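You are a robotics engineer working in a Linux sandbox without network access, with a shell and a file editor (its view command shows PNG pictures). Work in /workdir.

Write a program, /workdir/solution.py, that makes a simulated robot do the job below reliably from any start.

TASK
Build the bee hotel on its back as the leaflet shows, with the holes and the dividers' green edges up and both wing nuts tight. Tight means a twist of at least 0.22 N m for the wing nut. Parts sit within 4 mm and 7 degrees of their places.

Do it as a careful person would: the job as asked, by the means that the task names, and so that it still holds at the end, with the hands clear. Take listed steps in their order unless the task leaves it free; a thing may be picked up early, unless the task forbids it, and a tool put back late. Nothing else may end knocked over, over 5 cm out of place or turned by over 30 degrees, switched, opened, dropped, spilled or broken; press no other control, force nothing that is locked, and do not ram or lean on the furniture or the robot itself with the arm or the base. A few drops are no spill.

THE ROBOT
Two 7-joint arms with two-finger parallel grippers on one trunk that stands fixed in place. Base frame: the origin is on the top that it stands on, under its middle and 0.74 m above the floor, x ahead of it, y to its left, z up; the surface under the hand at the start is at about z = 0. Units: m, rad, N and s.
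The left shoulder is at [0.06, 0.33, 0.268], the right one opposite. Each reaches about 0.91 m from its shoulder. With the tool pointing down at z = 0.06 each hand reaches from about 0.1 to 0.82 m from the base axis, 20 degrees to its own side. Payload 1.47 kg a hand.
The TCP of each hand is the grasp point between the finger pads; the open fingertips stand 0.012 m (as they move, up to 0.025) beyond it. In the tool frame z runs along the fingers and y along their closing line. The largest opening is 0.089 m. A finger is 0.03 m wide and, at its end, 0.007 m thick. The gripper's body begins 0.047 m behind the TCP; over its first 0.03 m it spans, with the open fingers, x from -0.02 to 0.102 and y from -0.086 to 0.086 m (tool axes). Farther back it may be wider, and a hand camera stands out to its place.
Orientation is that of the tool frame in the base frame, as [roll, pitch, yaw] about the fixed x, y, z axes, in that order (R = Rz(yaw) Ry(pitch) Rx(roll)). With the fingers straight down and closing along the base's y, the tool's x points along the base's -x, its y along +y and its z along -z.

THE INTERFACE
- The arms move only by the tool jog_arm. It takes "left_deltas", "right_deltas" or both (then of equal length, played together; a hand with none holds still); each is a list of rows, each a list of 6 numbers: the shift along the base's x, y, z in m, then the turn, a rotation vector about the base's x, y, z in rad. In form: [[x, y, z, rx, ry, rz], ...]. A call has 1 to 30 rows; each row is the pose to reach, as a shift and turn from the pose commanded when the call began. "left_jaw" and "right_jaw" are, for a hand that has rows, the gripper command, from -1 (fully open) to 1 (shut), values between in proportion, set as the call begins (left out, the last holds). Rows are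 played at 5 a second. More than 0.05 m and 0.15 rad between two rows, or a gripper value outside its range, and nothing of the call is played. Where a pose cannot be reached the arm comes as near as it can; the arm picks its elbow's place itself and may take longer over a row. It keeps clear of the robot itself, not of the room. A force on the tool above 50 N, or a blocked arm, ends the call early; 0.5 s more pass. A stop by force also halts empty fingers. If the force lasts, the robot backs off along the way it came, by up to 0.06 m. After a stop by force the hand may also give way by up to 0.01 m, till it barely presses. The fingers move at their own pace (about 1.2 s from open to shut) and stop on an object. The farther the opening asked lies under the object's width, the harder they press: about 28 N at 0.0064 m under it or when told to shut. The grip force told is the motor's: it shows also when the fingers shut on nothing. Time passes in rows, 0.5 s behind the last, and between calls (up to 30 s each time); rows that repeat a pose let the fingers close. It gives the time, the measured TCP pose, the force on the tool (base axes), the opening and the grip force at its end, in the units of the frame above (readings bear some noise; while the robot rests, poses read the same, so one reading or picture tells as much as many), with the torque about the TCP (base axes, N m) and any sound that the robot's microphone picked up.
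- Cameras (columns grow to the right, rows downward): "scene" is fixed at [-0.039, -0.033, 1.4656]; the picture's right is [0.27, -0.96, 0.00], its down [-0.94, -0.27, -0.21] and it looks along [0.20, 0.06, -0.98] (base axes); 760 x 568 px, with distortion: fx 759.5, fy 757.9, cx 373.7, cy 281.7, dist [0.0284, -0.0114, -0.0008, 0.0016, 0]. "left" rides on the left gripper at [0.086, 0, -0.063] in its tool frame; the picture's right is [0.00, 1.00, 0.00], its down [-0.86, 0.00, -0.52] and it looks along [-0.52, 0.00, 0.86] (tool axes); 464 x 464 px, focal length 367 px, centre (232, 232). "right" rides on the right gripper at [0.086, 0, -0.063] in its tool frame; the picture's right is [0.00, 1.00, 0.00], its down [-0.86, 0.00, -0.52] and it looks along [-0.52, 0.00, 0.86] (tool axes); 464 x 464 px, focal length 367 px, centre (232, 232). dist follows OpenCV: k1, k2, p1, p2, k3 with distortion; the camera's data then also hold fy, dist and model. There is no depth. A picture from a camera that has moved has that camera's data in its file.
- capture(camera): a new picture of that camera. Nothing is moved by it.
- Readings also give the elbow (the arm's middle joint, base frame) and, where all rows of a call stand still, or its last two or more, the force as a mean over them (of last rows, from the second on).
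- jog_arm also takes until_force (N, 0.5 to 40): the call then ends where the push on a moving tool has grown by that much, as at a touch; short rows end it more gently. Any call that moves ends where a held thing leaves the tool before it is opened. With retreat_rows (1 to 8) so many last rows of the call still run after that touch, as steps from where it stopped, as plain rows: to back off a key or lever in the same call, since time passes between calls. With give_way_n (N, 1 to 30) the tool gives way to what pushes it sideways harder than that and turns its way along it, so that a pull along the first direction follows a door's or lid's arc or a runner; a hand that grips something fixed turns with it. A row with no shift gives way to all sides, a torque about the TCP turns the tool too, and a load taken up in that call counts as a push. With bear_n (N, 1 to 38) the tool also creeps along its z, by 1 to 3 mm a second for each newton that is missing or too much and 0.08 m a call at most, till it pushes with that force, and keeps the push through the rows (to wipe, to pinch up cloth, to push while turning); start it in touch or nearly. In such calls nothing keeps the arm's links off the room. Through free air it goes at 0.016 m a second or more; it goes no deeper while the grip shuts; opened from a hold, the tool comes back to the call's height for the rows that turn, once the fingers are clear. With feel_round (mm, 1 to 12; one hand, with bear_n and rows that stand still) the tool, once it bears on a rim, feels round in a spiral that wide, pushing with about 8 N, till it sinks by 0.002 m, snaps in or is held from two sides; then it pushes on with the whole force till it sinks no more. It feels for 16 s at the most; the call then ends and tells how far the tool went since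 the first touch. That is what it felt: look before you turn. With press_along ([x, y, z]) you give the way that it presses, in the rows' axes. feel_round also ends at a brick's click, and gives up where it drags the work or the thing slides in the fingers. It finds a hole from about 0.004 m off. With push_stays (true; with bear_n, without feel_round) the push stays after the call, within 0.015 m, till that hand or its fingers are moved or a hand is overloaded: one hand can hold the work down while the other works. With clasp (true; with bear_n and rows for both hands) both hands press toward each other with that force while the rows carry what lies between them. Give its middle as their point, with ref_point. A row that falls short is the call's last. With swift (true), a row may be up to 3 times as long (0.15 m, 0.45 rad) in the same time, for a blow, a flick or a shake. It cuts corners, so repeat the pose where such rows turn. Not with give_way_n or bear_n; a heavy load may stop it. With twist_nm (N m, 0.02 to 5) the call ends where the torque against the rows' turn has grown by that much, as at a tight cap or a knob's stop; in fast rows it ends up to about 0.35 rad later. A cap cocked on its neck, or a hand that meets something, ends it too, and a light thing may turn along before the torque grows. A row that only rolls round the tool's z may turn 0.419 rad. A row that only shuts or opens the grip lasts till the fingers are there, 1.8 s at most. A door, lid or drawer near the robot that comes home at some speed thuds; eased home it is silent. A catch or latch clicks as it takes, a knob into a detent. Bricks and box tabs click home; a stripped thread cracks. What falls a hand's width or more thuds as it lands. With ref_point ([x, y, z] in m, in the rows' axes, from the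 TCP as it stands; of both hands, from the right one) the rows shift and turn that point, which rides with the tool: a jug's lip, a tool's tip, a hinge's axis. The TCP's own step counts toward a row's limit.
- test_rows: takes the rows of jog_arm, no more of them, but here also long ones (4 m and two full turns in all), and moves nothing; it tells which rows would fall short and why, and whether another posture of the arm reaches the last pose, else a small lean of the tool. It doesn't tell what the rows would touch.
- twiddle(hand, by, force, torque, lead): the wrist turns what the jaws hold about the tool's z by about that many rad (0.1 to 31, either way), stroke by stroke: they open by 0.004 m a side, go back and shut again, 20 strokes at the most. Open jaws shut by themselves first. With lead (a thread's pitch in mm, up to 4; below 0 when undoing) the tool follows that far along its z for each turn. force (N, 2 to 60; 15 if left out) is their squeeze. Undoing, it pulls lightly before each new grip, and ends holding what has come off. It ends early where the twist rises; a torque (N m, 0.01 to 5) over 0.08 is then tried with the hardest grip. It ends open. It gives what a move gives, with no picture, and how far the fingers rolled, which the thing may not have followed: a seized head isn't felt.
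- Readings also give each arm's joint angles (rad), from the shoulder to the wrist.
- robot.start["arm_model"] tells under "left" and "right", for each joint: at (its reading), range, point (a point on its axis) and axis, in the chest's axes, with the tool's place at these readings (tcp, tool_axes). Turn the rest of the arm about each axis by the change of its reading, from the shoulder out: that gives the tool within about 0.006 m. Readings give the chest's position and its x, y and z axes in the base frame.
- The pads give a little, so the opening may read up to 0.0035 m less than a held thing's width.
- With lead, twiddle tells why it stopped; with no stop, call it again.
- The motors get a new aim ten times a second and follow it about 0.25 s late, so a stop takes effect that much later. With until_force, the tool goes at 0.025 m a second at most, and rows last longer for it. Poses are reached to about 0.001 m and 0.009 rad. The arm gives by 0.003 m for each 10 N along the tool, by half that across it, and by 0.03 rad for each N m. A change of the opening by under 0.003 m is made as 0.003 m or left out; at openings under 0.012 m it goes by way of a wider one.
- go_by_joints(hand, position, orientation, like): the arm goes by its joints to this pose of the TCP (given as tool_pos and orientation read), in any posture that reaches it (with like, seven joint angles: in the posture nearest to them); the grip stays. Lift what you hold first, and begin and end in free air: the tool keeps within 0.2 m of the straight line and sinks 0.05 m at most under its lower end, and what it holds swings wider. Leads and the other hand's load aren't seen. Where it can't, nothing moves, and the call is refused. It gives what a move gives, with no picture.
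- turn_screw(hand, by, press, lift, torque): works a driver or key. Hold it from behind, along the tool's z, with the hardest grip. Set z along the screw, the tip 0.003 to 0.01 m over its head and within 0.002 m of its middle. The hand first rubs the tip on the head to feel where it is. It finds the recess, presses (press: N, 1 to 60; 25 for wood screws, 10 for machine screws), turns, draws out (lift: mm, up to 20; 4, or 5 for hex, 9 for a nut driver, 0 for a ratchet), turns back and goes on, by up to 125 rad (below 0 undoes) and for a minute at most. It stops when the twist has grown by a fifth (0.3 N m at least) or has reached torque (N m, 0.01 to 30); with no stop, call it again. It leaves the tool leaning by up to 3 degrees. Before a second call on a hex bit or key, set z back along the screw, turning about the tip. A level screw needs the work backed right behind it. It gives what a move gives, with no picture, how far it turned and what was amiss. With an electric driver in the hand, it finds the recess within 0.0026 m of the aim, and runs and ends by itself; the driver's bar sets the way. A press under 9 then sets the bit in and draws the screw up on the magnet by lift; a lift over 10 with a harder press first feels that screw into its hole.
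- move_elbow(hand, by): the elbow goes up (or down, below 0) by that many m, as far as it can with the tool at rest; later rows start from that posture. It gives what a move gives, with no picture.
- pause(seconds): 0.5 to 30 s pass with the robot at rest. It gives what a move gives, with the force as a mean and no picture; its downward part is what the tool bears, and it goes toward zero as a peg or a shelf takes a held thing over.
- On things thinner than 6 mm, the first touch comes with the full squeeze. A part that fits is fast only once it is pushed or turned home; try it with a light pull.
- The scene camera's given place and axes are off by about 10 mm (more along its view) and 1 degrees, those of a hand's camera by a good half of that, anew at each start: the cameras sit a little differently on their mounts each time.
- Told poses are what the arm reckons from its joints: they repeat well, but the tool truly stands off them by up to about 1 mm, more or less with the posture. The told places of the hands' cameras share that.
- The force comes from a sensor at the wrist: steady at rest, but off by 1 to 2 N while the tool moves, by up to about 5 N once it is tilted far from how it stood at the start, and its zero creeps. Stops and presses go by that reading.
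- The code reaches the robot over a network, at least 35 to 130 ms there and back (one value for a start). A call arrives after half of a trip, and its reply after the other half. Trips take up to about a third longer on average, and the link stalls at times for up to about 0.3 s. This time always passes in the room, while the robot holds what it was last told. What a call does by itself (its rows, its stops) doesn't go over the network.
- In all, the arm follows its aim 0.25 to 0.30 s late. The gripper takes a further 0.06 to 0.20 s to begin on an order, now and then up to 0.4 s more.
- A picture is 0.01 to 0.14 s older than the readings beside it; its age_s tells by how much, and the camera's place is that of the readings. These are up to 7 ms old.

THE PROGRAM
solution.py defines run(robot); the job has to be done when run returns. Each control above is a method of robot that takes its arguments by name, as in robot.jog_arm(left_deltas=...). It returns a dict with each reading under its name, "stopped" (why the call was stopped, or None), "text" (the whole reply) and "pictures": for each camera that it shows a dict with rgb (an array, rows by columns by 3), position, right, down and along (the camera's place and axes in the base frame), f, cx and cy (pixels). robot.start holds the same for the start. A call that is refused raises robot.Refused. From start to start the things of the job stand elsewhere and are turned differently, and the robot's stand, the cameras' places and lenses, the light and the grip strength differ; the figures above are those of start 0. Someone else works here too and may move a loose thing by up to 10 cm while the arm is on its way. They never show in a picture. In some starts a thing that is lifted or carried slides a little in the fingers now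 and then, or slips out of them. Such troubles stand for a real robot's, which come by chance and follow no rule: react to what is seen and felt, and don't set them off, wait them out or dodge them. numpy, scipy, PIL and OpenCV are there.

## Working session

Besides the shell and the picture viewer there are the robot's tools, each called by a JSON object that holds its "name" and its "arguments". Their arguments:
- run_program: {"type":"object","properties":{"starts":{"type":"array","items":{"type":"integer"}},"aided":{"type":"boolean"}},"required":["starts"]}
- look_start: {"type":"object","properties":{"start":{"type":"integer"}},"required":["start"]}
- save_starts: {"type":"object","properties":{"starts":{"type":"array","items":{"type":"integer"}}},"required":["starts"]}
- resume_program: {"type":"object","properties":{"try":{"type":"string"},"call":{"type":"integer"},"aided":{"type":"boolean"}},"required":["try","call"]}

Start 0 reads:
time: 0.0
left_tool_pos: [0.3181, 0.0424, 0.375]
left_orientation: [-3.138, 0.002, -3.138]
left_contact_force: [0.0, 0.0, 0.0]
left_moment: [0.0, 0.0, 0.0]
left_width: 0.0888
left_grasp_force: 0.0
left_joint angles: [0.731, -0.302, 0.087, 1.927, 0.026, 1.511, -2.325]
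left_elbow: [0.0289, 0.3509, 0.5629]
right_tool_pos: [0.3801, -0.2636, 0.3359]
right_orientation: [-3.141, 0.0, 3.141]
right_contact_force: [0.0, 0.0, 0.0]
right_moment: [0.0, 0.0, 0.0]
right_width: 0.0888
right_grasp_force: 0.1
right_joint angles: [1.094, -0.684, -0.62, 2.192, -0.375, 1.538, -2.539]
right_elbow: [0.018, -0.4789, 0.5219]
chest position: [0.0, -0.0002, 0.268]
chest axes: [[1.0, 0.0004, 0.0], [-0.0004, 1.0, 0.0], [0.0, 0.0, 1.0]]
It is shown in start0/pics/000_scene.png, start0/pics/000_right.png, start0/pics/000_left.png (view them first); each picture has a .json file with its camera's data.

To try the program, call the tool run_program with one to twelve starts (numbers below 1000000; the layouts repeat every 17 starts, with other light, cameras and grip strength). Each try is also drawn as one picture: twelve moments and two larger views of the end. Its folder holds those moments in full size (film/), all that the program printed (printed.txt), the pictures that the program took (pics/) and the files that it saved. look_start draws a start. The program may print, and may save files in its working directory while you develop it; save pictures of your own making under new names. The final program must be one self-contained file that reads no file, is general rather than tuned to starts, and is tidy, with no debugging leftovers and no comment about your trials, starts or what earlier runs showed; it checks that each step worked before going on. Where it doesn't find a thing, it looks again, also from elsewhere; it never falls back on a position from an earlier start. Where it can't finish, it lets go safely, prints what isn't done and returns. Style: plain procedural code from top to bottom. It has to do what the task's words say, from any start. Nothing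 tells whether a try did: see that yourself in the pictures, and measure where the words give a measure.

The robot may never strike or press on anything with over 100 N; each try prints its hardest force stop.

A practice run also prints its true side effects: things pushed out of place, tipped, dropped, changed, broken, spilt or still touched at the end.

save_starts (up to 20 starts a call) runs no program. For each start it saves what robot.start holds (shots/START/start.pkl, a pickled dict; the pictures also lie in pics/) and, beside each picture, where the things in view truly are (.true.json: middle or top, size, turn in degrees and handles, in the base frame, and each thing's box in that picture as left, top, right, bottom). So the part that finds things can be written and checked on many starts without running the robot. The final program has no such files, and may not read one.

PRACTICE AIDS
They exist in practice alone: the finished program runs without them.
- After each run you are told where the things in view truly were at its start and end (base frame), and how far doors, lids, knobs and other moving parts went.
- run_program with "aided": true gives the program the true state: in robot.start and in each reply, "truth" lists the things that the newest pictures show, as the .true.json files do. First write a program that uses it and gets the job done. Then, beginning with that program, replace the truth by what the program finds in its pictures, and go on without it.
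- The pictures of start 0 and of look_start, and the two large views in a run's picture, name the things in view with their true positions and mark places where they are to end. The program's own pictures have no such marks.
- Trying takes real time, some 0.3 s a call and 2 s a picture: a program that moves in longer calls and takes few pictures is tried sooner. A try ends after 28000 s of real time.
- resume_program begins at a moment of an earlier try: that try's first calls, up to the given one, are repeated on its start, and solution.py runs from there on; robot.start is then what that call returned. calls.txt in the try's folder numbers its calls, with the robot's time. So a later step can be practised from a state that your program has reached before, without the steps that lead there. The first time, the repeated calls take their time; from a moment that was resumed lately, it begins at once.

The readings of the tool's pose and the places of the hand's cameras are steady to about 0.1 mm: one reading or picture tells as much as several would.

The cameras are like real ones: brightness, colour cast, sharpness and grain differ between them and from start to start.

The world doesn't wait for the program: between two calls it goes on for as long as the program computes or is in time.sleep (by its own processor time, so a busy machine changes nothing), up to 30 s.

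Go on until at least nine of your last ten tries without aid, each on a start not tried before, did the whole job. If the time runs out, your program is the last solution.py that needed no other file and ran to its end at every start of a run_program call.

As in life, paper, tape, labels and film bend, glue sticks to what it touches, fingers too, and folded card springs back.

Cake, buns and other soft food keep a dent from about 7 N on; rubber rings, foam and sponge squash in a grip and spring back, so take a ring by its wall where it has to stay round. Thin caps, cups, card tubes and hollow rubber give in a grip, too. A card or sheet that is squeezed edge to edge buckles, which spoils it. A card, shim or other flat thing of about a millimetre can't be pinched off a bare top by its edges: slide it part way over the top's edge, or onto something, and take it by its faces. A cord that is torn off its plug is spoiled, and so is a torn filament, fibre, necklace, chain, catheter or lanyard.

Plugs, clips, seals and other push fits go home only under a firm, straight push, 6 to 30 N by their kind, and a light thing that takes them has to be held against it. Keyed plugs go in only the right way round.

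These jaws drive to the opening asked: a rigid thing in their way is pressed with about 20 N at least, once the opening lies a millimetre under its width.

```bash
cd /workdir; ls -laR . | head -50; cat start0/pics/*.json; nproc; free -g; python3 -c "import cv2, scipy, numpy; print(cv2.__version__, scipy.__version__, numpy.__version__)"; pip list 2>/dev/null
```

```text
.:
total 16
drwxr-xr-x  4 agent agent 4096 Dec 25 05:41 .
drwxr-xr-x 22 root  root  4096 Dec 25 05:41 ..
drwxr-xr-x  2 agent agent 4096 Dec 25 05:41 pics
drwxr-xr-x  3 agent agent 4096 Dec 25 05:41 start0

./pics:
total 8
drwxr-xr-x 2 agent agent 4096 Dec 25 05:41 .
drwxr-xr-x 4 agent agent 4096 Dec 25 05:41 ..

./start0:
total 12
drwxr-xr-x 3 agent agent 4096 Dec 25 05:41 .
drwxr-xr-x 4 agent agent 4096 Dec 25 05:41 ..
drwxr-xr-x 2 agent agent 4096 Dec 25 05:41 pics

./start0/pics:
total 1180
drwxr-xr-x 2 agent agent   4096 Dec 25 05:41 .
drwxr-xr-x 3 agent agent   4096 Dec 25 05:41 ..
-rw-r--r-- 1 agent agent    197 Jan  1  1970 000_left.json
-rw-r--r-- 1 agent agent 345650 Jan  1  1970 000_left.png
-rw-r--r-- 1 agent agent    196 Jan  1  1970 000_right.json
-rw-r--r-- 1 agent agent 323560 Jan  1  1970 000_right.png
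-rw-r--r-- 1 agent agent    276 Jan  1  1970 000_scene.json
-rw-r--r-- 1 agent agent 516035 Jan  1  1970 000_scene.png
{"position": [0.2325, 0.0421, 0.4373], "right": [-0.0021, 1.0, -0.0026], "down": [0.8548, 0.0031, 0.5188], "along": [0.5188, -0.0011, -0.8548], "f": 366.8, "cx": 232.0, "cy": 232.0, "age_s": 0.091}{"position": [0.2936, -0.2641, 0.3985], "right": [-0.0002, 1.0, 0.0001], "down": [0.8559, 0.0001, 0.5172], "along": [0.5172, 0.0002, -0.8559], "f": 366.8, "cx": 232.0, "cy": 232.0, "age_s": 0.084}{"position": [-0.039, -0.033, 1.4656], "right": [0.2711, -0.9625, 0.0], "down": [-0.9417, -0.2653, -0.2068], "along": [0.199, 0.0561, -0.9784], "f": 759.5, "cx": 373.7, "cy": 281.7, "fy": 757.9, "dist": [0.0284, -0.0114, -0.0008, 0.0016, 0], "model": "radial", "age_s": 0.072}2
               total        used        free      shared  buff/cache   available
Mem:               3           0           3           0           0           3
Swap:              0           0           0
4.12.0 1.16.1 2.3.5
```

View /workdir/start0/pics/000_scene.png

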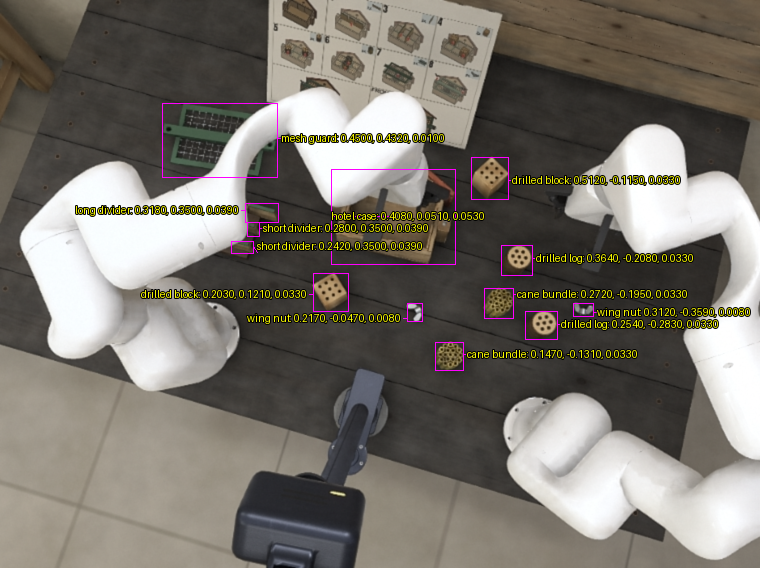

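View /workdir/start0/pics/000_right.png

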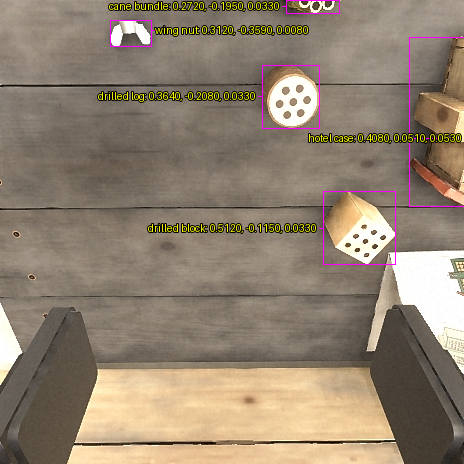

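View /workdir/start0/pics/000_left.png

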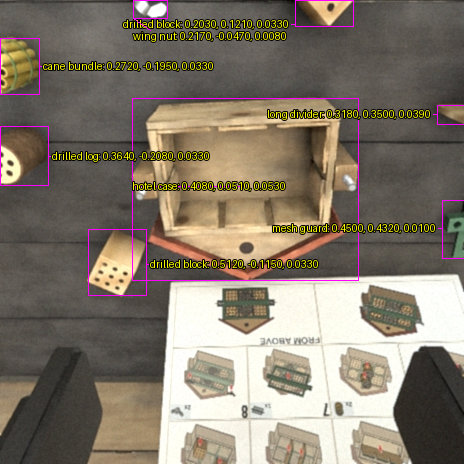

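{"name": "save_starts", "arguments": {"starts": [0,1,2,3,4,5,6,7,8,9,10,11,12,13,14,15,16]}}

```text
shots/0: start.pkl, pics/000_scene.true.json, pics/000_right.true.json, pics/000_left.true.json
shots/1: start.pkl, pics/000_scene.true.json, pics/000_right.true.json, pics/000_left.true.json
shots/2: start.pkl, pics/000_scene.true.json, pics/000_right.true.json, pics/000_left.true.json
shots/3: start.pkl, pics/000_scene.true.json, pics/000_right.true.json, pics/000_left.true.json
shots/4: start.pkl, pics/000_scene.true.json, pics/000_right.true.json, pics/000_left.true.json
shots/5: start.pkl, pics/000_scene.true.json, pics/000_right.true.json, pics/000_left.true.json
shots/6: start.pkl, pics/000_scene.true.json, pics/000_right.true.json, pics/000_left.true.json
shots/7: start.pkl, pics/000_scene.true.json, pics/000_right.true.json, pics/000_left.true.json
shots/8: start.pkl, pics/000_scene.true.json, pics/000_right.true.json, pics/000_left.true.json
shots/9: start.pkl, pics/000_scene.true.json, pics/000_right.true.json, pics/000_left.true.json
shots/10: start.pkl, pics/000_scene.true.json, pics/000_right.true.json, pics/000_left.true.json
shots/11: start.pkl, pics/000_scene.true.json, pics/000_right.true.json, pics/000_left.true.json
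shots/12: start.pkl, pics/000_scene.true.json, pics/000_right.true.json, pics/000_left.true.json
shots/13: start.pkl, pics/000_scene.true.json, pics/000_right.true.json, pics/000_left.true.json
shots/14: start.pkl, pics/000_scene.true.json, pics/000_right.true.json, pics/000_left.true.json
shots/15: start.pkl, pics/000_scene.true.json, pics/000_right.true.json, pics/000_left.true.json
shots/16: start.pkl, pics/000_scene.true.json, pics/000_right.true.json, pics/000_left.true.json
```

{"name": "look_start", "arguments": {"start": 1}}

```text
time: 0.0
left_tool_pos: [0.3688, 0.1312, 0.3055]
left_orientation: [-3.141, -0.002, -3.14]
left_contact_force: [0.0, 0.0, 0.0]
left_moment: [0.0, 0.0, 0.0]
left_width: 0.0887
left_grasp_force: 0.1
left_joint angles: [1.066, -0.419, -0.408, 2.189, -0.166, 1.344, -2.412]
left_elbow: [0.0421, 0.406, 0.555]
right_tool_pos: [0.4136, -0.2085, 0.2905]
right_orientation: [3.141, 0.002, -3.142]
right_contact_force: [0.0, 0.0, 0.0]
right_moment: [0.0, 0.0, 0.0]
right_width: 0.0887
right_grasp_force: 0.0
right_joint angles: [1.382, -0.583, -0.833, 2.196, -0.428, 1.382, -2.416]
right_elbow: [0.073, -0.467, 0.5319]
chest position: [-0.0002, -0.0, 0.268]
chest axes: [[1.0, 0.0004, 0.0], [-0.0004, 1.0, 0.0], [0.0, 0.0, 1.0]]
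pictures: runs/002_start1/pics/000_scene.png, runs/002_start1/pics/000_right.png, runs/002_start1/pics/000_left.png
```

```bash
cd /workdir; ls -R shots/0 runs; python3 - <<'E'
import pickle, json
d=pickle.load(open('shots/0/start.pkl','rb'))
for k,v in d.items():
    if k=='pictures':
        for c,p in v.items(): print(c,{a:(b if a!='rgb' else b.shape) for a,b in p.items()})
    else: print(k,repr(v))
for c in ['scene','left']:
  for t in json.load(open(f'shots/0/pics/000_{c}.true.json')): print(t)
E
cat shots/0/pics/000_scene.true.json
```

```text
runs:
002_start1

runs/002_start1:
pics

runs/002_start1/pics:
000_left.json
000_left.png
000_right.json
000_right.png
000_scene.json
000_scene.png

shots/0:
pics
start.pkl

shots/0/pics:
000_left.json
000_left.png
000_left.true.json
000_right.json
000_right.png
000_right.true.json
000_scene.json
000_scene.png
000_scene.true.json
stopped None
text 'time: 0.0\nleft_tool_pos: [0.3181, 0.0424, 0.375]\nleft_orientation: [-3.138, 0.002, -3.138]\nleft_contact_force: [0.0, 0.0, 0.0]\nleft_moment: [0.0, 0.0, 0.0]\nleft_width: 0.0888\nleft_grasp_force: 0.0\nleft_joint angles: [0.731, -0.302, 0.087, 1.927, 0.026, 1.511, -2.325]\nleft_elbow: [0.0289, 0.3509, 0.5629]\nright_tool_pos: [0.3801, -0.2636, 0.3359]\nright_orientation: [-3.141, 0.0, 3.141]\nright_contact_force: [0.0, 0.0, 0.0]\nright_moment: [0.0, 0.0, 0.0]\nright_width: 0.0888\nright_grasp_force: 0.1\nright_joint angles: [1.094, -0.684, -0.62, 2.192, -0.375, 1.538, -2.539]\nright_elbow: [0.018, -0.4789, 0.5219]\nchest position: [0.0, -0.0002, 0.268]\nchest axes: [[1.0, 0.0004, 0.0], [-0.0004, 1.0, 0.0], [0.0, 0.0, 1.0]]'
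time 0.0
left_tool_pos [0.3181, 0.0424, 0.375]
left_orientation [-3.138, 0.002, -3.138]
left_contact_force [0.0, 0.0, 0.0]
left_moment [0.0, 0.0, 0.0]
left_width 0.0888
left_grasp_force 0.0
left_joint angles [0.731, -0.302, 0.087, 1.927, 0.026, 1.511, -2.325]
left_elbow [0.0289, 0.3509, 0.5629]
right_tool_pos [0.3801, -0.2636, 0.3359]
right_orientation [-3.141, 0.0, 3.141]
right_contact_force [0.0, 0.0, 0.0]
right_moment [0.0, 0.0, 0.0]
right_width 0.0888
right_grasp_force 0.1
right_joint angles [1.094, -0.684, -0.62, 2.192, -0.375, 1.538, -2.539]
right_elbow [0.018, -0.4789, 0.5219]
chest position [0.0, -0.0002, 0.268]
chest axes [[1.0, 0.0004, 0.0], [-0.0004, 1.0, 0.0], [0.0, 0.0, 1.0]]
scene {'position': array([-0.039 , -0.033 ,  1.4656]), 'right': array([ 0.2711, -0.9625,  0.    ]), 'down': array([-0.9417, -0.2653, -0.2068]), 'along': array([ 0.199 ,  0.0561, -0.9784]), 'f': 759.5, 'cx': 373.7, 'cy': 281.7, 'fy': 757.9, 'dist': array([ 0.0284, -0.0114, -0.0008,  0.0016,  0.    ]), 'model': 'radial', 'age_s': 0.072, 'rgb': (568, 760, 3)}
right {'position': array([ 0.2936, -0.2641,  0.3985]), 'right': array([-2.e-04,  1.e+00,  1.e-04]), 'down': array([8.559e-01, 1.000e-04, 5.172e-01]), 'along': array([ 5.172e-01,  2.000e-04, -8.559e-01]), 'f': 366.8, 'cx': 232.0, 'cy': 232.0, 'age_s': 0.084, 'rgb': (464, 464, 3)}
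left {'position': array([0.2325, 0.0421, 0.4373]), 'right': array([-0.0021,  1.    , -0.0026]), 'down': array([0.8548, 0.0031, 0.5188]), 'along': array([ 0.5188, -0.0011, -0.8548]), 'f': 366.8, 'cx': 232.0, 'cy': 232.0, 'age_s': 0.091, 'rgb': (464, 464, 3)}
arm_model {'left': {'at': [0.73199, -0.30212, 0.08779, 1.92772, 0.02635, 1.51146, -2.32495], 'range': [[-3.05433, 3.05433], [-2.02458, 2.05949], [-3.05433, 3.05433], [-0.05236, 3.15905], [-3.05433, 3.05433], [-1.65806, 3.10669], [-3.05433, 3.05433]], 'point': [[0.06, 0.33, 0.0], [0.06, 0.33, 0.0], [-0.0048, 0.3883, 0.2798], [0.0292, 0.3515, 0.2953], [0.2654, 0.0982, 0.3535], [0.2654, 0.0982, 0.3535], [0.3178, 0.0427, 0.2568]], 'axis': [[0.0, 0.0, -1.0], [0.6684, 0.7438, 0.0], [0.2213, -0.1988, -0.9547], [0.7281, 0.685, 0.0261], [-0.6852, 0.7262, 0.0559], [0.7273, 0.6863, -0.0003], [-0.0021, 0.0027, 1.0]], 'slides': [False, False, False, False, False, False, False], 'tcp': [0.3181, 0.0423, 0.107], 'tool_axes': [[-1.0, -0.0023, -0.0021], [-0.0023, 1.0, -0.0027], [0.0021, -0.0027, -1.0]]}, 'right': {'at': [1.09415, -0.6833, -0.61889, 2.19248, -0.37525, 1.53711, -2.53928], 'range': [[-3.05433, 3.05433], [-2.02458, 2.05949], [-3.05433, 3.05433], [-0.05236, 3.15905], [-3.05433, 3.05433], [-1.65806, 3.10669], [-3.05433, 3.05433]], 'point': [[0.06, -0.33, 0.0], [0.06, -0.33, 0.0], [-0.0249, -0.4944, 0.2272], [0.0174, -0.4789, 0.2542], [0.3175, -0.3069, 0.3148], [0.3175, -0.3069, 0.3148], [0.3801, -0.2638, 0.2178]], 'axis': [[0.0, 0.0, 1.0], [-0.8885, 0.4588, 0.0], [-0.2897, -0.561, 0.7755], [-0.5173, 0.7735, 0.3663], [0.8233, 0.5666, -0.0336], [-0.5669, 0.8238, 0.0], [0.0001, 0.0, -1.0]], 'slides': [False, False, False, False, False, False, False], 'tcp': [0.3801, -0.2638, 0.068], 'tool_axes': [[-1.0, -0.0004, -0.0001], [-0.0004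, 1.0, 0.0], [0.0001, 0.0, -1.0]]}}
time_s
things
time_s
things
{"time_s": 0.0, "things": [{"name": "hotel case", "centre": [0.408, 0.051, 0.053], "size": [0.23, 0.192, 0.105], "yaw": -87.0, "tilt": 0, "foot_top_z": [0.0, 0.105], "box": [331, 169, 455, 264]}, {"name": "long divider", "centre": [0.318, 0.35, 0.039], "size": [0.168, 0.006, 0.066], "yaw": -90.0, "tilt": 0, "foot_top_z": [0.006, 0.072], "box": [245, 203, 278, 222]}, {"name": "short divider", "centre": [0.242, 0.35, 0.039], "size": [0.112, 0.006, 0.066], "yaw": -90.0, "tilt": 0, "foot_top_z": [0.006, 0.072], "box": [231, 241, 253, 253]}, {"name": "short divider", "centre": [0.28, 0.35, 0.039], "size": [0.112, 0.006, 0.066], "yaw": -90.0, "tilt": 0, "foot_top_z": [0.006, 0.072], "box": [247, 222, 259, 236]}, {"name": "drilled block", "centre": [0.203, 0.121, 0.033], "size": [0.047, 0.047, 0.065], "yaw": 138.0, "tilt": 0, "foot_top_z": [0.0, 0.065], "box": [313, 273, 348, 311]}, {"name": "drilled block", "centre": [0.512, -0.115, 0.033], "size": [0.047, 0.047, 0.065], "yaw": -31.0, "tilt": 0, "foot_top_z": [0.0, 0.065], "box": [471, 157, 508, 199]}, {"name": "drilled log", "centre": [0.254, -0.283, 0.033], "size": [0.047, 0.047, 0.065], "yaw": -4.0, "tilt": 0, "foot_top_z": [0.0, 0.065], "box": [525, 311, 557, 339]}, {"name": "drilled log", "centre": [0.364, -0.208, 0.033], "size": [0.047, 0.047, 0.065], "yaw": -82.0, "tilt": 0, "foot_top_z": [0.0, 0.065], "box": [501, 245, 532, 275]}, {"name": "cane bundle", "centre": [0.272, -0.195, 0.033], "size": [0.047, 0.047, 0.065], "yaw": 85.0, "tilt": 0, "foot_top_z": [0.0, 0.065], "box": [484, 288, 513, 318]}, {"name": "cane bundle", "centre": [0.147, -0.131, 0.033], "size": [0.047, 0.047, 0.065], "yaw": -136.0, "tilt": 0, "foot_top_z": [0.0, 0.065], "box": [435, 342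, 463, 370]}, {"name": "mesh guard", "centre": [0.45, 0.432, 0.01], "size": [0.23, 0.13, 0.02], "yaw": 97.0, "tilt": 0, "foot_top_z": [0.0, 0.02], "box": [162, 103, 277, 177]}, {"name": "wing nut", "centre": [0.217, -0.047, 0.008], "size": [0.038, 0.016, 0.021], "yaw": -136.0, "tilt": 90, "foot_top_z": [0.0, 0.016], "box": [407, 303, 422, 321]}, {"name": "wing nut", "centre": [0.312, -0.359, 0.008], "size": [0.038, 0.016, 0.021], "yaw": 93.0, "tilt": 90, "foot_top_z": [0.0, 0.016], "box": [573, 303, 593, 316]}]}
```

View /workdir/runs/002_start1/pics/000_scene.png

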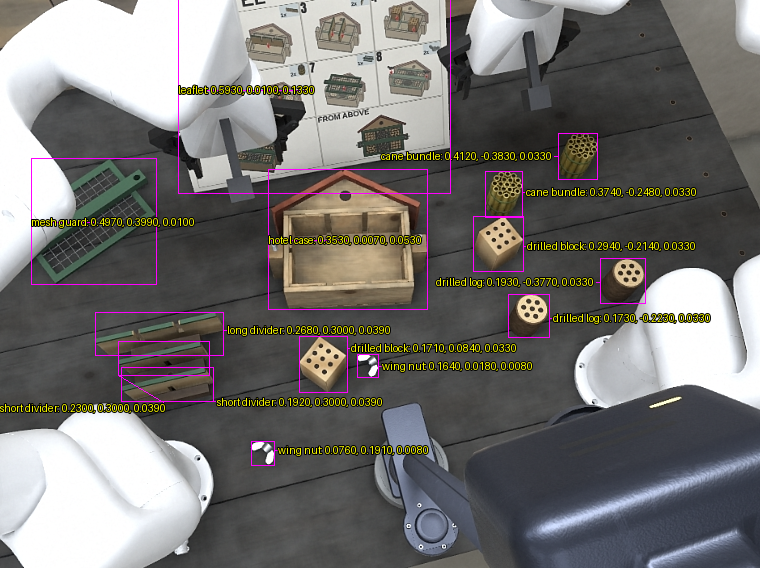

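```bash
cd /workdir; mkdir -p tmp; python3 - <<'E'
import pickle, json, numpy as np, cv2
for s in range(17):
    d=pickle.load(open(f'shots/{s}/start.pkl','rb'))
    p=d['pictures']['scene']
    print('==',s,p['position'],p['along'],p['f'],p['rgb'].shape,d['left_tool_pos'],d['right_tool_pos'], d['chest position'])
    seen={}
    for c in ['scene','left','right']:
        for t in json.load(open(f'shots/{s}/pics/000_{c}.true.json'))['things']:
            seen[(t['name'],tuple(t['centre']))]=t
    for k,t in sorted(seen.items()):
        print('   ',t['name'],t['centre'],t['size'],t['yaw'],t['tilt'], {a:b for a,b in t.items() if a not in('name','centre','size','yaw','tilt','box','foot_top_z')} or '')
ims=[pickle.load(open(f'shots/{s}/start.pkl','rb'))['pictures']['scene']['rgb'] for s in range(17)]
for k in range(0,17,6):
    g=ims[k:k+6]
    g=[cv2.resize(i,(760,568)) for i in g]
    while len(g)<6: g.append(g[0]*0)
    cv2.imwrite(f'tmp/sheet{k}.png',np.vstack([np.hstack(g[0:2]),np.hstack(g[2:4]),np.hstack(g[4:6])])[:,:,::-1])
E
```

```text
== 0 [-0.039  -0.033   1.4656] [ 0.199   0.0561 -0.9784] 759.5 (568, 760, 3) [0.3181, 0.0424, 0.375] [0.3801, -0.2636, 0.3359] [0.0, -0.0002, 0.268]
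    cane bundle [0.147, -0.131, 0.033] [0.047, 0.047, 0.065] -136.0 0 
    cane bundle [0.272, -0.195, 0.033] [0.047, 0.047, 0.065] 85.0 0 
    drilled block [0.203, 0.121, 0.033] [0.047, 0.047, 0.065] 138.0 0 
    drilled block [0.512, -0.115, 0.033] [0.047, 0.047, 0.065] -31.0 0 
    drilled log [0.254, -0.283, 0.033] [0.047, 0.047, 0.065] -4.0 0 
    drilled log [0.364, -0.208, 0.033] [0.047, 0.047, 0.065] -82.0 0 
    hotel case [0.408, 0.051, 0.053] [0.23, 0.192, 0.105] -87.0 0 
    long divider [0.318, 0.35, 0.039] [0.168, 0.006, 0.066] -90.0 0 
    mesh guard [0.45, 0.432, 0.01] [0.23, 0.13, 0.02] 97.0 0 
    short divider [0.242, 0.35, 0.039] [0.112, 0.006, 0.066] -90.0 0 
    short divider [0.28, 0.35, 0.039] [0.112, 0.006, 0.066] -90.0 0 
    wing nut [0.217, -0.047, 0.008] [0.038, 0.016, 0.021] -136.0 90 
    wing nut [0.312, -0.359, 0.008] [0.038, 0.016, 0.021] 93.0 90 
== 1 [-0.1147  0.0957  1.0746] [ 0.3672 -0.0872 -0.926 ] 759.5 (568, 760, 3) [0.3688, 0.1312, 0.3055] [0.4136, -0.2085, 0.2905] [-0.0002, -0.0, 0.268]
    cane bundle [0.374, -0.248, 0.033] [0.047, 0.047, 0.065] -110.0 0 
    cane bundle [0.412, -0.383, 0.033] [0.047, 0.047, 0.065] 145.0 0 
    drilled block [0.171, 0.084, 0.033] [0.047, 0.047, 0.065] 130.0 0 
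    drilled block [0.294, -0.214, 0.033] [0.047, 0.047, 0.065] 20.0 0 
    drilled log [0.173, -0.223, 0.033] [0.047, 0.047, 0.065] 126.0 0 
    drilled log [0.193, -0.377, 0.033] [0.047, 0.047, 0.065] -101.0 0 
    hotel case [0.353, 0.007, 0.053] [0.23, 0.192, 0.105] -101.0 0 
    leaflet [0.593, 0.01, 0.133] [0.42, 0.193, 0.265] -92.0 0 
    long divider [0.268, 0.3, 0.039] [0.168, 0.006, 0.066] -90.0 0 
    mesh guard [0.497, 0.399, 0.01] [0.23, 0.13, 0.02] -63.0 0 
    short divider [0.192, 0.3, 0.039] [0.112, 0.006, 0.066] -90.0 0 
    short divider [0.23, 0.3, 0.039] [0.112, 0.006, 0.066] -90.0 0 
    wing nut [0.076, 0.191, 0.008] [0.038, 0.016, 0.021] -145.0 90 
    wing nut [0.164, 0.018, 0.008] [0.038, 0.016, 0.021] -158.0 90 
== 2 [ 0.0582 -0.1093  1.1379] [ 0.1495  0.0386 -0.988 ] 712.5 (568, 760, 3) [0.4628, 0.0081, 0.3075] [0.479, -0.405, 0.2949] [0.0, -0.0001, 0.2679]
    cane bundle [0.2, -0.212, 0.033] [0.047, 0.047, 0.065] 39.0 0 
    cane bundle [0.386, -0.263, 0.033] [0.047, 0.047, 0.065] -154.0 0 
    drilled block [0.14, -0.427, 0.033] [0.047, 0.047, 0.065] -59.0 0 
    drilled block [0.389, -0.519, 0.033] [0.047, 0.047, 0.065] -117.0 0 
    drilled log [0.157, -0.05, 0.033] [0.047, 0.047, 0.065] 64.0 0 
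    drilled log [0.408, -0.37, 0.033] [0.047, 0.047, 0.065] -149.0 0 
    hotel case [0.361, -0.081, 0.053] [0.23, 0.192, 0.105] -92.0 0 
    leaflet [0.646, -0.059, 0.133] [0.42, 0.193, 0.265] -89.0 0 
    long divider [0.318, 0.15, 0.039] [0.168, 0.006, 0.066] -90.0 0 
    mesh guard [0.434, 0.265, 0.01] [0.23, 0.13, 0.02] -87.0 0 
    short divider [0.242, 0.15, 0.039] [0.112, 0.006, 0.066] -90.0 0 
    short divider [0.28, 0.15, 0.039] [0.112, 0.006, 0.066] -90.0 0 
    wing nut [0.268, -0.346, 0.008] [0.038, 0.016, 0.021] -96.0 90 
    wing nut [0.268, -0.251, 0.008] [0.038, 0.016, 0.021] -88.0 90 
== 3 [-0.0904 -0.018   1.1366] [ 0.3464  0.0516 -0.9367] 759.5 (568, 760, 3) [0.4003, 0.2315, 0.3307] [0.3827, -0.0804, 0.3165] [-0.0002, -0.0, 0.2681]
    cane bundle [0.274, -0.23, 0.033] [0.047, 0.047, 0.065] -175.0 0 
    cane bundle [0.544, -0.325, 0.033] [0.047, 0.047, 0.065] -70.0 0 
    drilled block [0.135, -0.197, 0.033] [0.047, 0.047, 0.065] 11.0 0 
    drilled block [0.236, 0.206, 0.033] [0.047, 0.047, 0.065] 67.0 0 
    drilled log [0.238, 0.017, 0.033] [0.047, 0.047, 0.065] 19.0 0 
    drilled log [0.477, -0.185, 0.033] [0.047, 0.047, 0.065] -131.0 0 
    hotel case [0.4, 0.068, 0.053] [0.23, 0.192, 0.105] -82.0 0 
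    leaflet [0.655, 0.2, 0.133] [0.42, 0.193, 0.265] -88.0 0 
    long divider [0.318, 0.35, 0.039] [0.168, 0.006, 0.066] -90.0 0 
    mesh guard [0.434, 0.517, 0.01] [0.23, 0.13, 0.02] 94.0 0 
    short divider [0.242, 0.35, 0.039] [0.112, 0.006, 0.066] -90.0 0 
    short divider [0.28, 0.35, 0.039] [0.112, 0.006, 0.066] -90.0 0 
    wing nut [0.166, 0.109, 0.008] [0.038, 0.016, 0.021] 109.0 90 
    wing nut [0.382, -0.34, 0.008] [0.038, 0.016, 0.021] -129.0 90 
== 4 [0.0646 0.0735 1.1102] [ 0.2839 -0.0141 -0.9588] 727.1 (568, 760, 3) [0.4066, 0.2194, 0.2931] [0.3626, -0.1476, 0.3616] [-0.0001, 0.0, 0.268]
    cane bundle [0.389, -0.369, 0.033] [0.047, 0.047, 0.065] -137.0 0 
    cane bundle [0.498, -0.281, 0.033] [0.047, 0.047, 0.065] 142.0 0 
    drilled block [0.231, -0.113, 0.033] [0.047, 0.047, 0.065] 54.0 0 
    drilled block [0.457, -0.075, 0.033] [0.047, 0.047, 0.065] -140.0 0 
    drilled log [0.169, -0.295, 0.033] [0.047, 0.047, 0.065] -24.0 0 
    drilled log [0.407, -0.195, 0.033] [0.047, 0.047, 0.065] 75.0 0 
    hotel case [0.387, 0.114, 0.053] [0.23, 0.192, 0.105] 158.0 0 
    leaflet [0.648, 0.051, 0.133] [0.42, 0.193, 0.265] -90.0 0 
    long divider [0.318, 0.35, 0.039] [0.168, 0.006, 0.066] -90.0 0 
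    mesh guard [0.496, 0.403, 0.01] [0.23, 0.13, 0.02] -98.0 0 
    short divider [0.242, 0.35, 0.039] [0.112, 0.006, 0.066] -90.0 0 
    short divider [0.28, 0.35, 0.039] [0.112, 0.006, 0.066] -90.0 0 
    wing nut [0.159, 0.037, 0.008] [0.038, 0.016, 0.021] -101.0 90 
    wing nut [0.258, -0.269, 0.008] [0.038, 0.016, 0.021] 48.0 90 
== 5 [-0.0798  0.1283  1.4304] [ 0.2911 -0.0228 -0.9564] 759.5 (568, 760, 3) [0.3495, 0.1761, 0.3565] [0.3722, -0.1207, 0.3372] [-0.0001, 0.0001, 0.2679]
    cane bundle [0.437, -0.186, 0.033] [0.047, 0.047, 0.065] 48.0 0 
    cane bundle [0.469, -0.033, 0.033] [0.047, 0.047, 0.065] 85.0 0 
    drilled block [0.123, -0.099, 0.033] [0.047, 0.047, 0.065] 147.0 0 
    drilled block [0.317, -0.059, 0.033] [0.047, 0.047, 0.065] -163.0 0 
    drilled log [0.316, -0.265, 0.033] [0.047, 0.047, 0.065] -174.0 0 
    drilled log [0.49, 0.11, 0.033] [0.047, 0.047, 0.065] 173.0 0 
    hotel case [0.278, 0.126, 0.053] [0.23, 0.192, 0.105] -171.0 0 
    leaflet [0.671, 0.108, 0.133] [0.42, 0.193, 0.265] -92.0 0 
    long divider [0.318, 0.35, 0.039] [0.168, 0.006, 0.066] -90.0 0 
    mesh guard [0.56, 0.465, 0.01] [0.23, 0.13, 0.02] -148.0 0 
    short divider [0.242, 0.35, 0.039] [0.112, 0.006, 0.066] -90.0 0 
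    short divider [0.28, 0.35, 0.039] [0.112, 0.006, 0.066] -90.0 0 
    wing nut [0.233, -0.361, 0.008] [0.038, 0.016, 0.021] 43.0 90 
    wing nut [0.405, -0.3, 0.008] [0.038, 0.016, 0.021] -80.0 90 
== 6 [0.0414 0.8746 0.6625] [ 0.3855 -0.7009 -0.6002] 704.3 (568, 760, 3) [0.3722, 0.1215, 0.3211] [0.353, -0.169, 0.3429] [-0.0, -0.0001, 0.2682]
    cane bundle [0.23, -0.271, 0.033] [0.047, 0.047, 0.065] -102.0 0 
    cane bundle [0.341, -0.128, 0.033] [0.047, 0.047, 0.065] 39.0 0 
    drilled block [0.367, -0.219, 0.033] [0.047, 0.047, 0.065] 164.0 0 
    drilled block [0.435, -0.058, 0.033] [0.047, 0.047, 0.065] 151.0 0 
    drilled log [0.252, -0.152, 0.033] [0.047, 0.047, 0.065] 151.0 0 
    drilled log [0.406, -0.346, 0.033] [0.047, 0.047, 0.065] 68.0 0 
    hotel case [0.22, 0.06, 0.053] [0.23, 0.192, 0.105] -13.0 0 
    leaflet [0.656, 0.133, 0.133] [0.42, 0.193, 0.265] -91.0 0 
    long divider [0.318, 0.35, 0.039] [0.168, 0.006, 0.066] -90.0 0 
    mesh guard [0.572, 0.469, 0.01] [0.23, 0.13, 0.02] -158.0 0 
    short divider [0.242, 0.35, 0.039] [0.112, 0.006, 0.066] -90.0 0 
    short divider [0.28, 0.35, 0.039] [0.112, 0.006, 0.066] -90.0 0 
    wing nut [0.126, -0.122, 0.008] [0.038, 0.016, 0.021] -38.0 90 
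    wing nut [0.514, -0.225, 0.008] [0.038, 0.016, 0.021] -119.0 90 
== 7 [-0.1146  1.0961  0.8671] [ 0.3441 -0.7199 -0.6028] 759.5 (568, 760, 3) [0.4262, 0.1804, 0.2955] [0.3596, -0.1554, 0.3708] [0.0001, 0.0001, 0.2679]
    cane bundle [0.427, -0.139, 0.033] [0.047, 0.047, 0.065] 0.0 0 
    cane bundle [0.498, 0.082, 0.033] [0.047, 0.047, 0.065] 102.0 0 
    drilled block [0.321, -0.368, 0.033] [0.047, 0.047, 0.065] -144.0 0 
    drilled block [0.411, -0.213, 0.033] [0.047, 0.047, 0.065] 118.0 0 
    drilled log [0.585, -0.311, 0.033] [0.047, 0.047, 0.065] 98.0 0 
    hotel case [0.241, 0.043, 0.053] [0.23, 0.192, 0.105] 115.0 0 
    leaflet [0.655, 0.01, 0.133] [0.42, 0.193, 0.265] -93.0 0 
    long divider [0.318, 0.3, 0.039] [0.168, 0.006, 0.066] -90.0 0 
    mesh guard [0.441, 0.354, 0.01] [0.23, 0.13, 0.02] -88.0 0 
    short divider [0.242, 0.3, 0.039] [0.112, 0.006, 0.066] -90.0 0 
    short divider [0.28, 0.3, 0.039] [0.112, 0.006, 0.066] -90.0 0 
    wing nut [0.279, -0.277, 0.008] [0.038, 0.016, 0.021] 167.0 90 
    wing nut [0.467, -0.044, 0.008] [0.038, 0.016, 0.021] 151.0 90 
== 8 [ 0.0052 -0.0304  1.0795] [ 0.1931  0.0444 -0.9802] 586.4 (568, 760, 3) [0.4303, 0.3388, 0.2912] [0.4937, 0.011, 0.3155] [-0.0001, 0.0001, 0.2679]
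    cane bundle [0.187, -0.162, 0.033] [0.047, 0.047, 0.065] -120.0 0 
    cane bundle [0.263, -0.17, 0.033] [0.047, 0.047, 0.065] -80.0 0 
    drilled block [0.161, 0.115, 0.033] [0.047, 0.047, 0.065] -77.0 0 
    drilled block [0.35, -0.297, 0.033] [0.047, 0.047, 0.065] 173.0 0 
    drilled log [0.373, -0.128, 0.033] [0.047, 0.047, 0.065] 3.0 0 
    drilled log [0.405, -0.049, 0.033] [0.047, 0.047, 0.065] 105.0 0 
    hotel case [0.331, 0.152, 0.053] [0.23, 0.192, 0.105] -72.0 0 
    leaflet [0.589, 0.084, 0.133] [0.42, 0.193, 0.265] -85.0 0 
    long divider [0.268, 0.4, 0.039] [0.168, 0.006, 0.066] -90.0 0 
    mesh guard [0.506, 0.516, 0.01] [0.23, 0.13, 0.02] -163.0 0 
    short divider [0.192, 0.4, 0.039] [0.112, 0.006, 0.066] -90.0 0 
    short divider [0.23, 0.4, 0.039] [0.112, 0.006, 0.066] -90.0 0 
    wing nut [0.091, 0.104, 0.008] [0.038, 0.016, 0.021] 135.0 90 
    wing nut [0.111, 0.18, 0.008] [0.038, 0.016, 0.021] 88.0 90 
== 9 [0.1338 0.8498 0.6852] [ 0.2268 -0.7712 -0.5949] 718.0 (568, 760, 3) [0.3782, 0.1005, 0.3603] [0.4093, -0.2163, 0.2975] [0.0001, -0.0, 0.2679]
    cane bundle [0.186, -0.048, 0.033] [0.047, 0.047, 0.065] -102.0 0 
    cane bundle [0.555, -0.381, 0.033] [0.047, 0.047, 0.065] 120.0 0 
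    drilled block [0.223, 0.084, 0.033] [0.047, 0.047, 0.065] 139.0 0 
    drilled block [0.319, -0.267, 0.033] [0.047, 0.047, 0.065] -126.0 0 
    drilled log [0.098, -0.052, 0.033] [0.047, 0.047, 0.065] 161.0 0 
    drilled log [0.274, -0.378, 0.033] [0.047, 0.047, 0.065] 72.0 0 
    hotel case [0.421, 0.014, 0.053] [0.23, 0.192, 0.105] -93.0 0 
    leaflet [0.657, -0.116, 0.133] [0.42, 0.193, 0.265] -94.0 0 
    long divider [0.318, 0.25, 0.039] [0.168, 0.006, 0.066] -90.0 0 
    mesh guard [0.547, 0.3, 0.01] [0.23, 0.13, 0.02] -135.0 0 
    short divider [0.242, 0.25, 0.039] [0.112, 0.006, 0.066] -90.0 0 
    short divider [0.28, 0.25, 0.039] [0.112, 0.006, 0.066] -90.0 0 
    wing nut [0.351, -0.178, 0.008] [0.038, 0.016, 0.021] 179.0 90 
    wing nut [0.462, -0.154, 0.008] [0.038, 0.016, 0.021] -176.0 90 
== 10 [-0.3362  0.6971  1.5352] [ 0.4052 -0.4148 -0.8147] 759.5 (568, 760, 3) [0.3568, 0.1613, 0.3737] [0.3697, -0.1285, 0.3129] [-0.0002, 0.0, 0.268]
    cane bundle [0.328, -0.3, 0.033] [0.047, 0.047, 0.065] -131.0 0 
    cane bundle [0.343, -0.183, 0.033] [0.047, 0.047, 0.065] 66.0 0 
    drilled block [0.212, -0.341, 0.033] [0.047, 0.047, 0.065] -161.0 0 
    drilled block [0.613, -0.258, 0.033] [0.047, 0.047, 0.065] -175.0 0 
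    drilled log [0.146, -0.131, 0.033] [0.047, 0.047, 0.065] -148.0 0 
    drilled log [0.545, -0.236, 0.033] [0.047, 0.047, 0.065] 86.0 0 
    hotel case [0.385, 0.023, 0.053] [0.23, 0.192, 0.105] -87.0 0 
    leaflet [0.637, 0.05, 0.133] [0.42, 0.193, 0.265] -90.0 0 
    long divider [0.318, 0.25, 0.039] [0.168, 0.006, 0.066] -90.0 0 
    mesh guard [0.445, 0.309, 0.01] [0.23, 0.13, 0.02] -93.0 0 
    short divider [0.242, 0.25, 0.039] [0.112, 0.006, 0.066] -90.0 0 
    short divider [0.28, 0.25, 0.039] [0.112, 0.006, 0.066] -90.0 0 
    wing nut [0.203, 0.086, 0.008] [0.038, 0.016, 0.021] 71.0 90 
    wing nut [0.252, -0.143, 0.008] [0.038, 0.016, 0.021] 123.0 90 
== 11 [ 0.0445 -0.1492  1.1066] [ 0.2328  0.1445 -0.9617] 525.1 (568, 760, 3) [0.3405, 0.1935, 0.3501] [0.3785, -0.1025, 0.293] [-0.0002, -0.0001, 0.268]
    cane bundle [0.405, -0.275, 0.033] [0.047, 0.047, 0.065] -152.0 0 
    cane bundle [0.57, -0.245, 0.033] [0.047, 0.047, 0.065] -175.0 0 
    drilled block [0.208, -0.02, 0.033] [0.047, 0.047, 0.065] 38.0 0 
    drilled block [0.371, -0.133, 0.033] [0.047, 0.047, 0.065] 102.0 0 
    drilled log [0.147, -0.113, 0.033] [0.047, 0.047, 0.065] 17.0 0 
    drilled log [0.316, -0.215, 0.033] [0.047, 0.047, 0.065] 64.0 0 
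    hotel case [0.382, 0.117, 0.053] [0.23, 0.192, 0.105] -89.0 0 
    leaflet [0.652, 0.161, 0.133] [0.42, 0.193, 0.265] -89.0 0 
    long divider [0.318, 0.35, 0.039] [0.168, 0.006, 0.066] -90.0 0 
    mesh guard [0.454, 0.407, 0.01] [0.23, 0.13, 0.02] -93.0 0 
    short divider [0.242, 0.35, 0.039] [0.112, 0.006, 0.066] -90.0 0 
    short divider [0.28, 0.35, 0.039] [0.112, 0.006, 0.066] -90.0 0 
    wing nut [0.19, 0.17, 0.008] [0.038, 0.016, 0.021] -36.0 90 
    wing nut [0.386, -0.032, 0.008] [0.038, 0.016, 0.021] 159.0 90 
== 12 [0.1154 0.9625 0.5308] [ 0.1899 -0.8553 -0.482 ] 641.8 (568, 760, 3) [0.4215, 0.1915, 0.2907] [0.3587, -0.1573, 0.3172] [0.0001, 0.0001, 0.2679]
    cane bundle [0.327, -0.296, 0.033] [0.047, 0.047, 0.065] 50.0 0 
    cane bundle [0.489, -0.271, 0.033] [0.047, 0.047, 0.065] 76.0 0 
    drilled block [0.214, 0.202, 0.033] [0.047, 0.047, 0.065] 104.0 0 
    drilled block [0.278, -0.187, 0.033] [0.047, 0.047, 0.065] -144.0 0 
    drilled log [0.221, -0.038, 0.033] [0.047, 0.047, 0.065] -96.0 0 
    drilled log [0.459, -0.114, 0.033] [0.047, 0.047, 0.065] -63.0 0 
    hotel case [0.406, 0.11, 0.053] [0.23, 0.192, 0.105] -77.0 0 
    leaflet [0.661, 0.095, 0.133] [0.42, 0.193, 0.265] -93.0 0 
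    long divider [0.318, 0.35, 0.039] [0.168, 0.006, 0.066] -90.0 0 
    mesh guard [0.421, 0.425, 0.01] [0.23, 0.13, 0.02] -84.0 0 
    short divider [0.242, 0.35, 0.039] [0.112, 0.006, 0.066] -90.0 0 
    short divider [0.28, 0.35, 0.039] [0.112, 0.006, 0.066] -90.0 0 
    wing nut [0.131, -0.036, 0.008] [0.038, 0.016, 0.021] -19.0 90 
    wing nut [0.174, -0.221, 0.008] [0.038, 0.016, 0.021] -123.0 90 
== 13 [-0.0582  0.0943  1.4189] [ 0.3105 -0.078  -0.9474] 759.5 (568, 760, 3) [0.348, 0.1786, 0.3504] [0.3507, -0.1737, 0.3263] [-0.0001, -0.0001, 0.2681]
    cane bundle [0.264, -0.38, 0.033] [0.047, 0.047, 0.065] -38.0 0 
    cane bundle [0.326, -0.133, 0.033] [0.047, 0.047, 0.065] 174.0 0 
    drilled block [0.407, -0.156, 0.033] [0.047, 0.047, 0.065] -99.0 0 
    drilled block [0.49, -0.137, 0.033] [0.047, 0.047, 0.065] 160.0 0 
    drilled log [0.12, -0.162, 0.033] [0.047, 0.047, 0.065] -58.0 0 
    drilled log [0.346, -0.31, 0.033] [0.047, 0.047, 0.065] 121.0 0 
    hotel case [0.351, 0.059, 0.053] [0.23, 0.192, 0.105] -89.0 0 
    leaflet [0.654, 0.0, 0.133] [0.42, 0.193, 0.265] -85.0 0 
    long divider [0.318, 0.3, 0.039] [0.168, 0.006, 0.066] -90.0 0 
    mesh guard [0.571, 0.414, 0.01] [0.23, 0.13, 0.02] 33.0 0 
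    short divider [0.242, 0.3, 0.039] [0.112, 0.006, 0.066] -90.0 0 
    short divider [0.28, 0.3, 0.039] [0.112, 0.006, 0.066] -90.0 0 
    wing nut [0.16, -0.023, 0.008] [0.038, 0.016, 0.021] 41.0 90 
    wing nut [0.43, -0.264, 0.008] [0.038, 0.016, 0.021] 44.0 90 
== 14 [-0.312  -1.2551  1.2556] [ 0.3618  0.6486 -0.6696] 759.5 (568, 760, 3) [0.3875, -0.0579, 0.2979] [0.3935, -0.4214, 0.2911] [0.0, 0.0001, 0.268]
    cane bundle [0.195, -0.225, 0.033] [0.047, 0.047, 0.065] 99.0 0 
    cane bundle [0.514, -0.475, 0.033] [0.047, 0.047, 0.065] 70.0 0 
    drilled block [0.322, -0.291, 0.033] [0.047, 0.047, 0.065] -153.0 0 
    drilled log [0.269, -0.43, 0.033] [0.047, 0.047, 0.065] 175.0 0 
    drilled log [0.495, -0.374, 0.033] [0.047, 0.047, 0.065] 44.0 0 
    hotel case [0.383, -0.103, 0.053] [0.23, 0.192, 0.105] 75.0 0 
    leaflet [0.664, -0.078, 0.133] [0.42, 0.193, 0.265] -94.0 0 
    long divider [0.318, 0.2, 0.039] [0.168, 0.006, 0.066] -90.0 0 
    mesh guard [0.433, 0.22, 0.01] [0.23, 0.13, 0.02] -82.0 0 
    short divider [0.242, 0.2, 0.039] [0.112, 0.006, 0.066] -90.0 0 
    short divider [0.28, 0.2, 0.039] [0.112, 0.006, 0.066] -90.0 0 
    wing nut [0.336, -0.378, 0.008] [0.038, 0.016, 0.021] 132.0 90 
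    wing nut [0.381, -0.481, 0.008] [0.038, 0.016, 0.021] -58.0 90 
== 15 [0.0025 0.0144 1.0533] [ 0.306  0.001 -0.952] 759.5 (568, 760, 3) [0.4233, 0.1872, 0.2946] [0.4179, -0.199, 0.3089] [0.0001, -0.0002, 0.268]
    cane bundle [0.314, -0.275, 0.033] [0.047, 0.047, 0.065] 9.0 0 
    cane bundle [0.407, -0.302, 0.033] [0.047, 0.047, 0.065] -172.0 0 
    drilled block [0.228, -0.353, 0.033] [0.047, 0.047, 0.065] 57.0 0 
    drilled block [0.344, -0.155, 0.033] [0.047, 0.047, 0.065] -79.0 0 
    drilled log [0.136, -0.16, 0.033] [0.047, 0.047, 0.065] 180.0 0 
    drilled log [0.419, -0.106, 0.033] [0.047, 0.047, 0.065] 90.0 0 
    hotel case [0.312, 0.042, 0.053] [0.23, 0.192, 0.105] -176.0 0 
    leaflet [0.609, 0.143, 0.133] [0.42, 0.193, 0.265] -92.0 0 
    long divider [0.268, 0.3, 0.039] [0.168, 0.006, 0.066] -90.0 0 
    mesh guard [0.396, 0.321, 0.01] [0.23, 0.13, 0.02] 95.0 0 
    short divider [0.192, 0.3, 0.039] [0.112, 0.006, 0.066] -90.0 0 
    short divider [0.23, 0.3, 0.039] [0.112, 0.006, 0.066] -90.0 0 
    wing nut [0.11, 0.087, 0.008] [0.038, 0.016, 0.021] 160.0 90 
    wing nut [0.263, -0.181, 0.008] [0.038, 0.016, 0.021] -51.0 90 
== 16 [-0.0394  0.0447  1.3912] [ 0.2545 -0.0391 -0.9663] 759.5 (568, 760, 3) [0.3188, 0.0299, 0.3758] [0.3522, -0.2998, 0.3292] [0.0001, -0.0001, 0.2681]
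    cane bundle [0.388, -0.245, 0.033] [0.047, 0.047, 0.065] 49.0 0 
    cane bundle [0.393, -0.388, 0.033] [0.047, 0.047, 0.065] 171.0 0 
    drilled block [0.171, -0.263, 0.033] [0.047, 0.047, 0.065] 50.0 0 
    drilled block [0.439, -0.009, 0.033] [0.047, 0.047, 0.065] -56.0 0 
    drilled log [0.472, -0.179, 0.033] [0.047, 0.047, 0.065] 104.0 0 
    drilled log [0.488, -0.312, 0.033] [0.047, 0.047, 0.065] 91.0 0 
    hotel case [0.225, -0.045, 0.053] [0.23, 0.192, 0.105] -58.0 0 
    leaflet [0.656, -0.043, 0.133] [0.42, 0.193, 0.265] -90.0 0 
    long divider [0.318, 0.25, 0.039] [0.168, 0.006, 0.066] -90.0 0 
    mesh guard [0.563, 0.295, 0.01] [0.23, 0.13, 0.02] 2.0 0 
    short divider [0.242, 0.25, 0.039] [0.112, 0.006, 0.066] -90.0 0 
    short divider [0.28, 0.25, 0.039] [0.112, 0.006, 0.066] -90.0 0 
    wing nut [0.288, -0.296, 0.008] [0.038, 0.016, 0.021] 64.0 90 
    wing nut [0.461, -0.074, 0.008] [0.038, 0.016, 0.021] -19.0 90 
```

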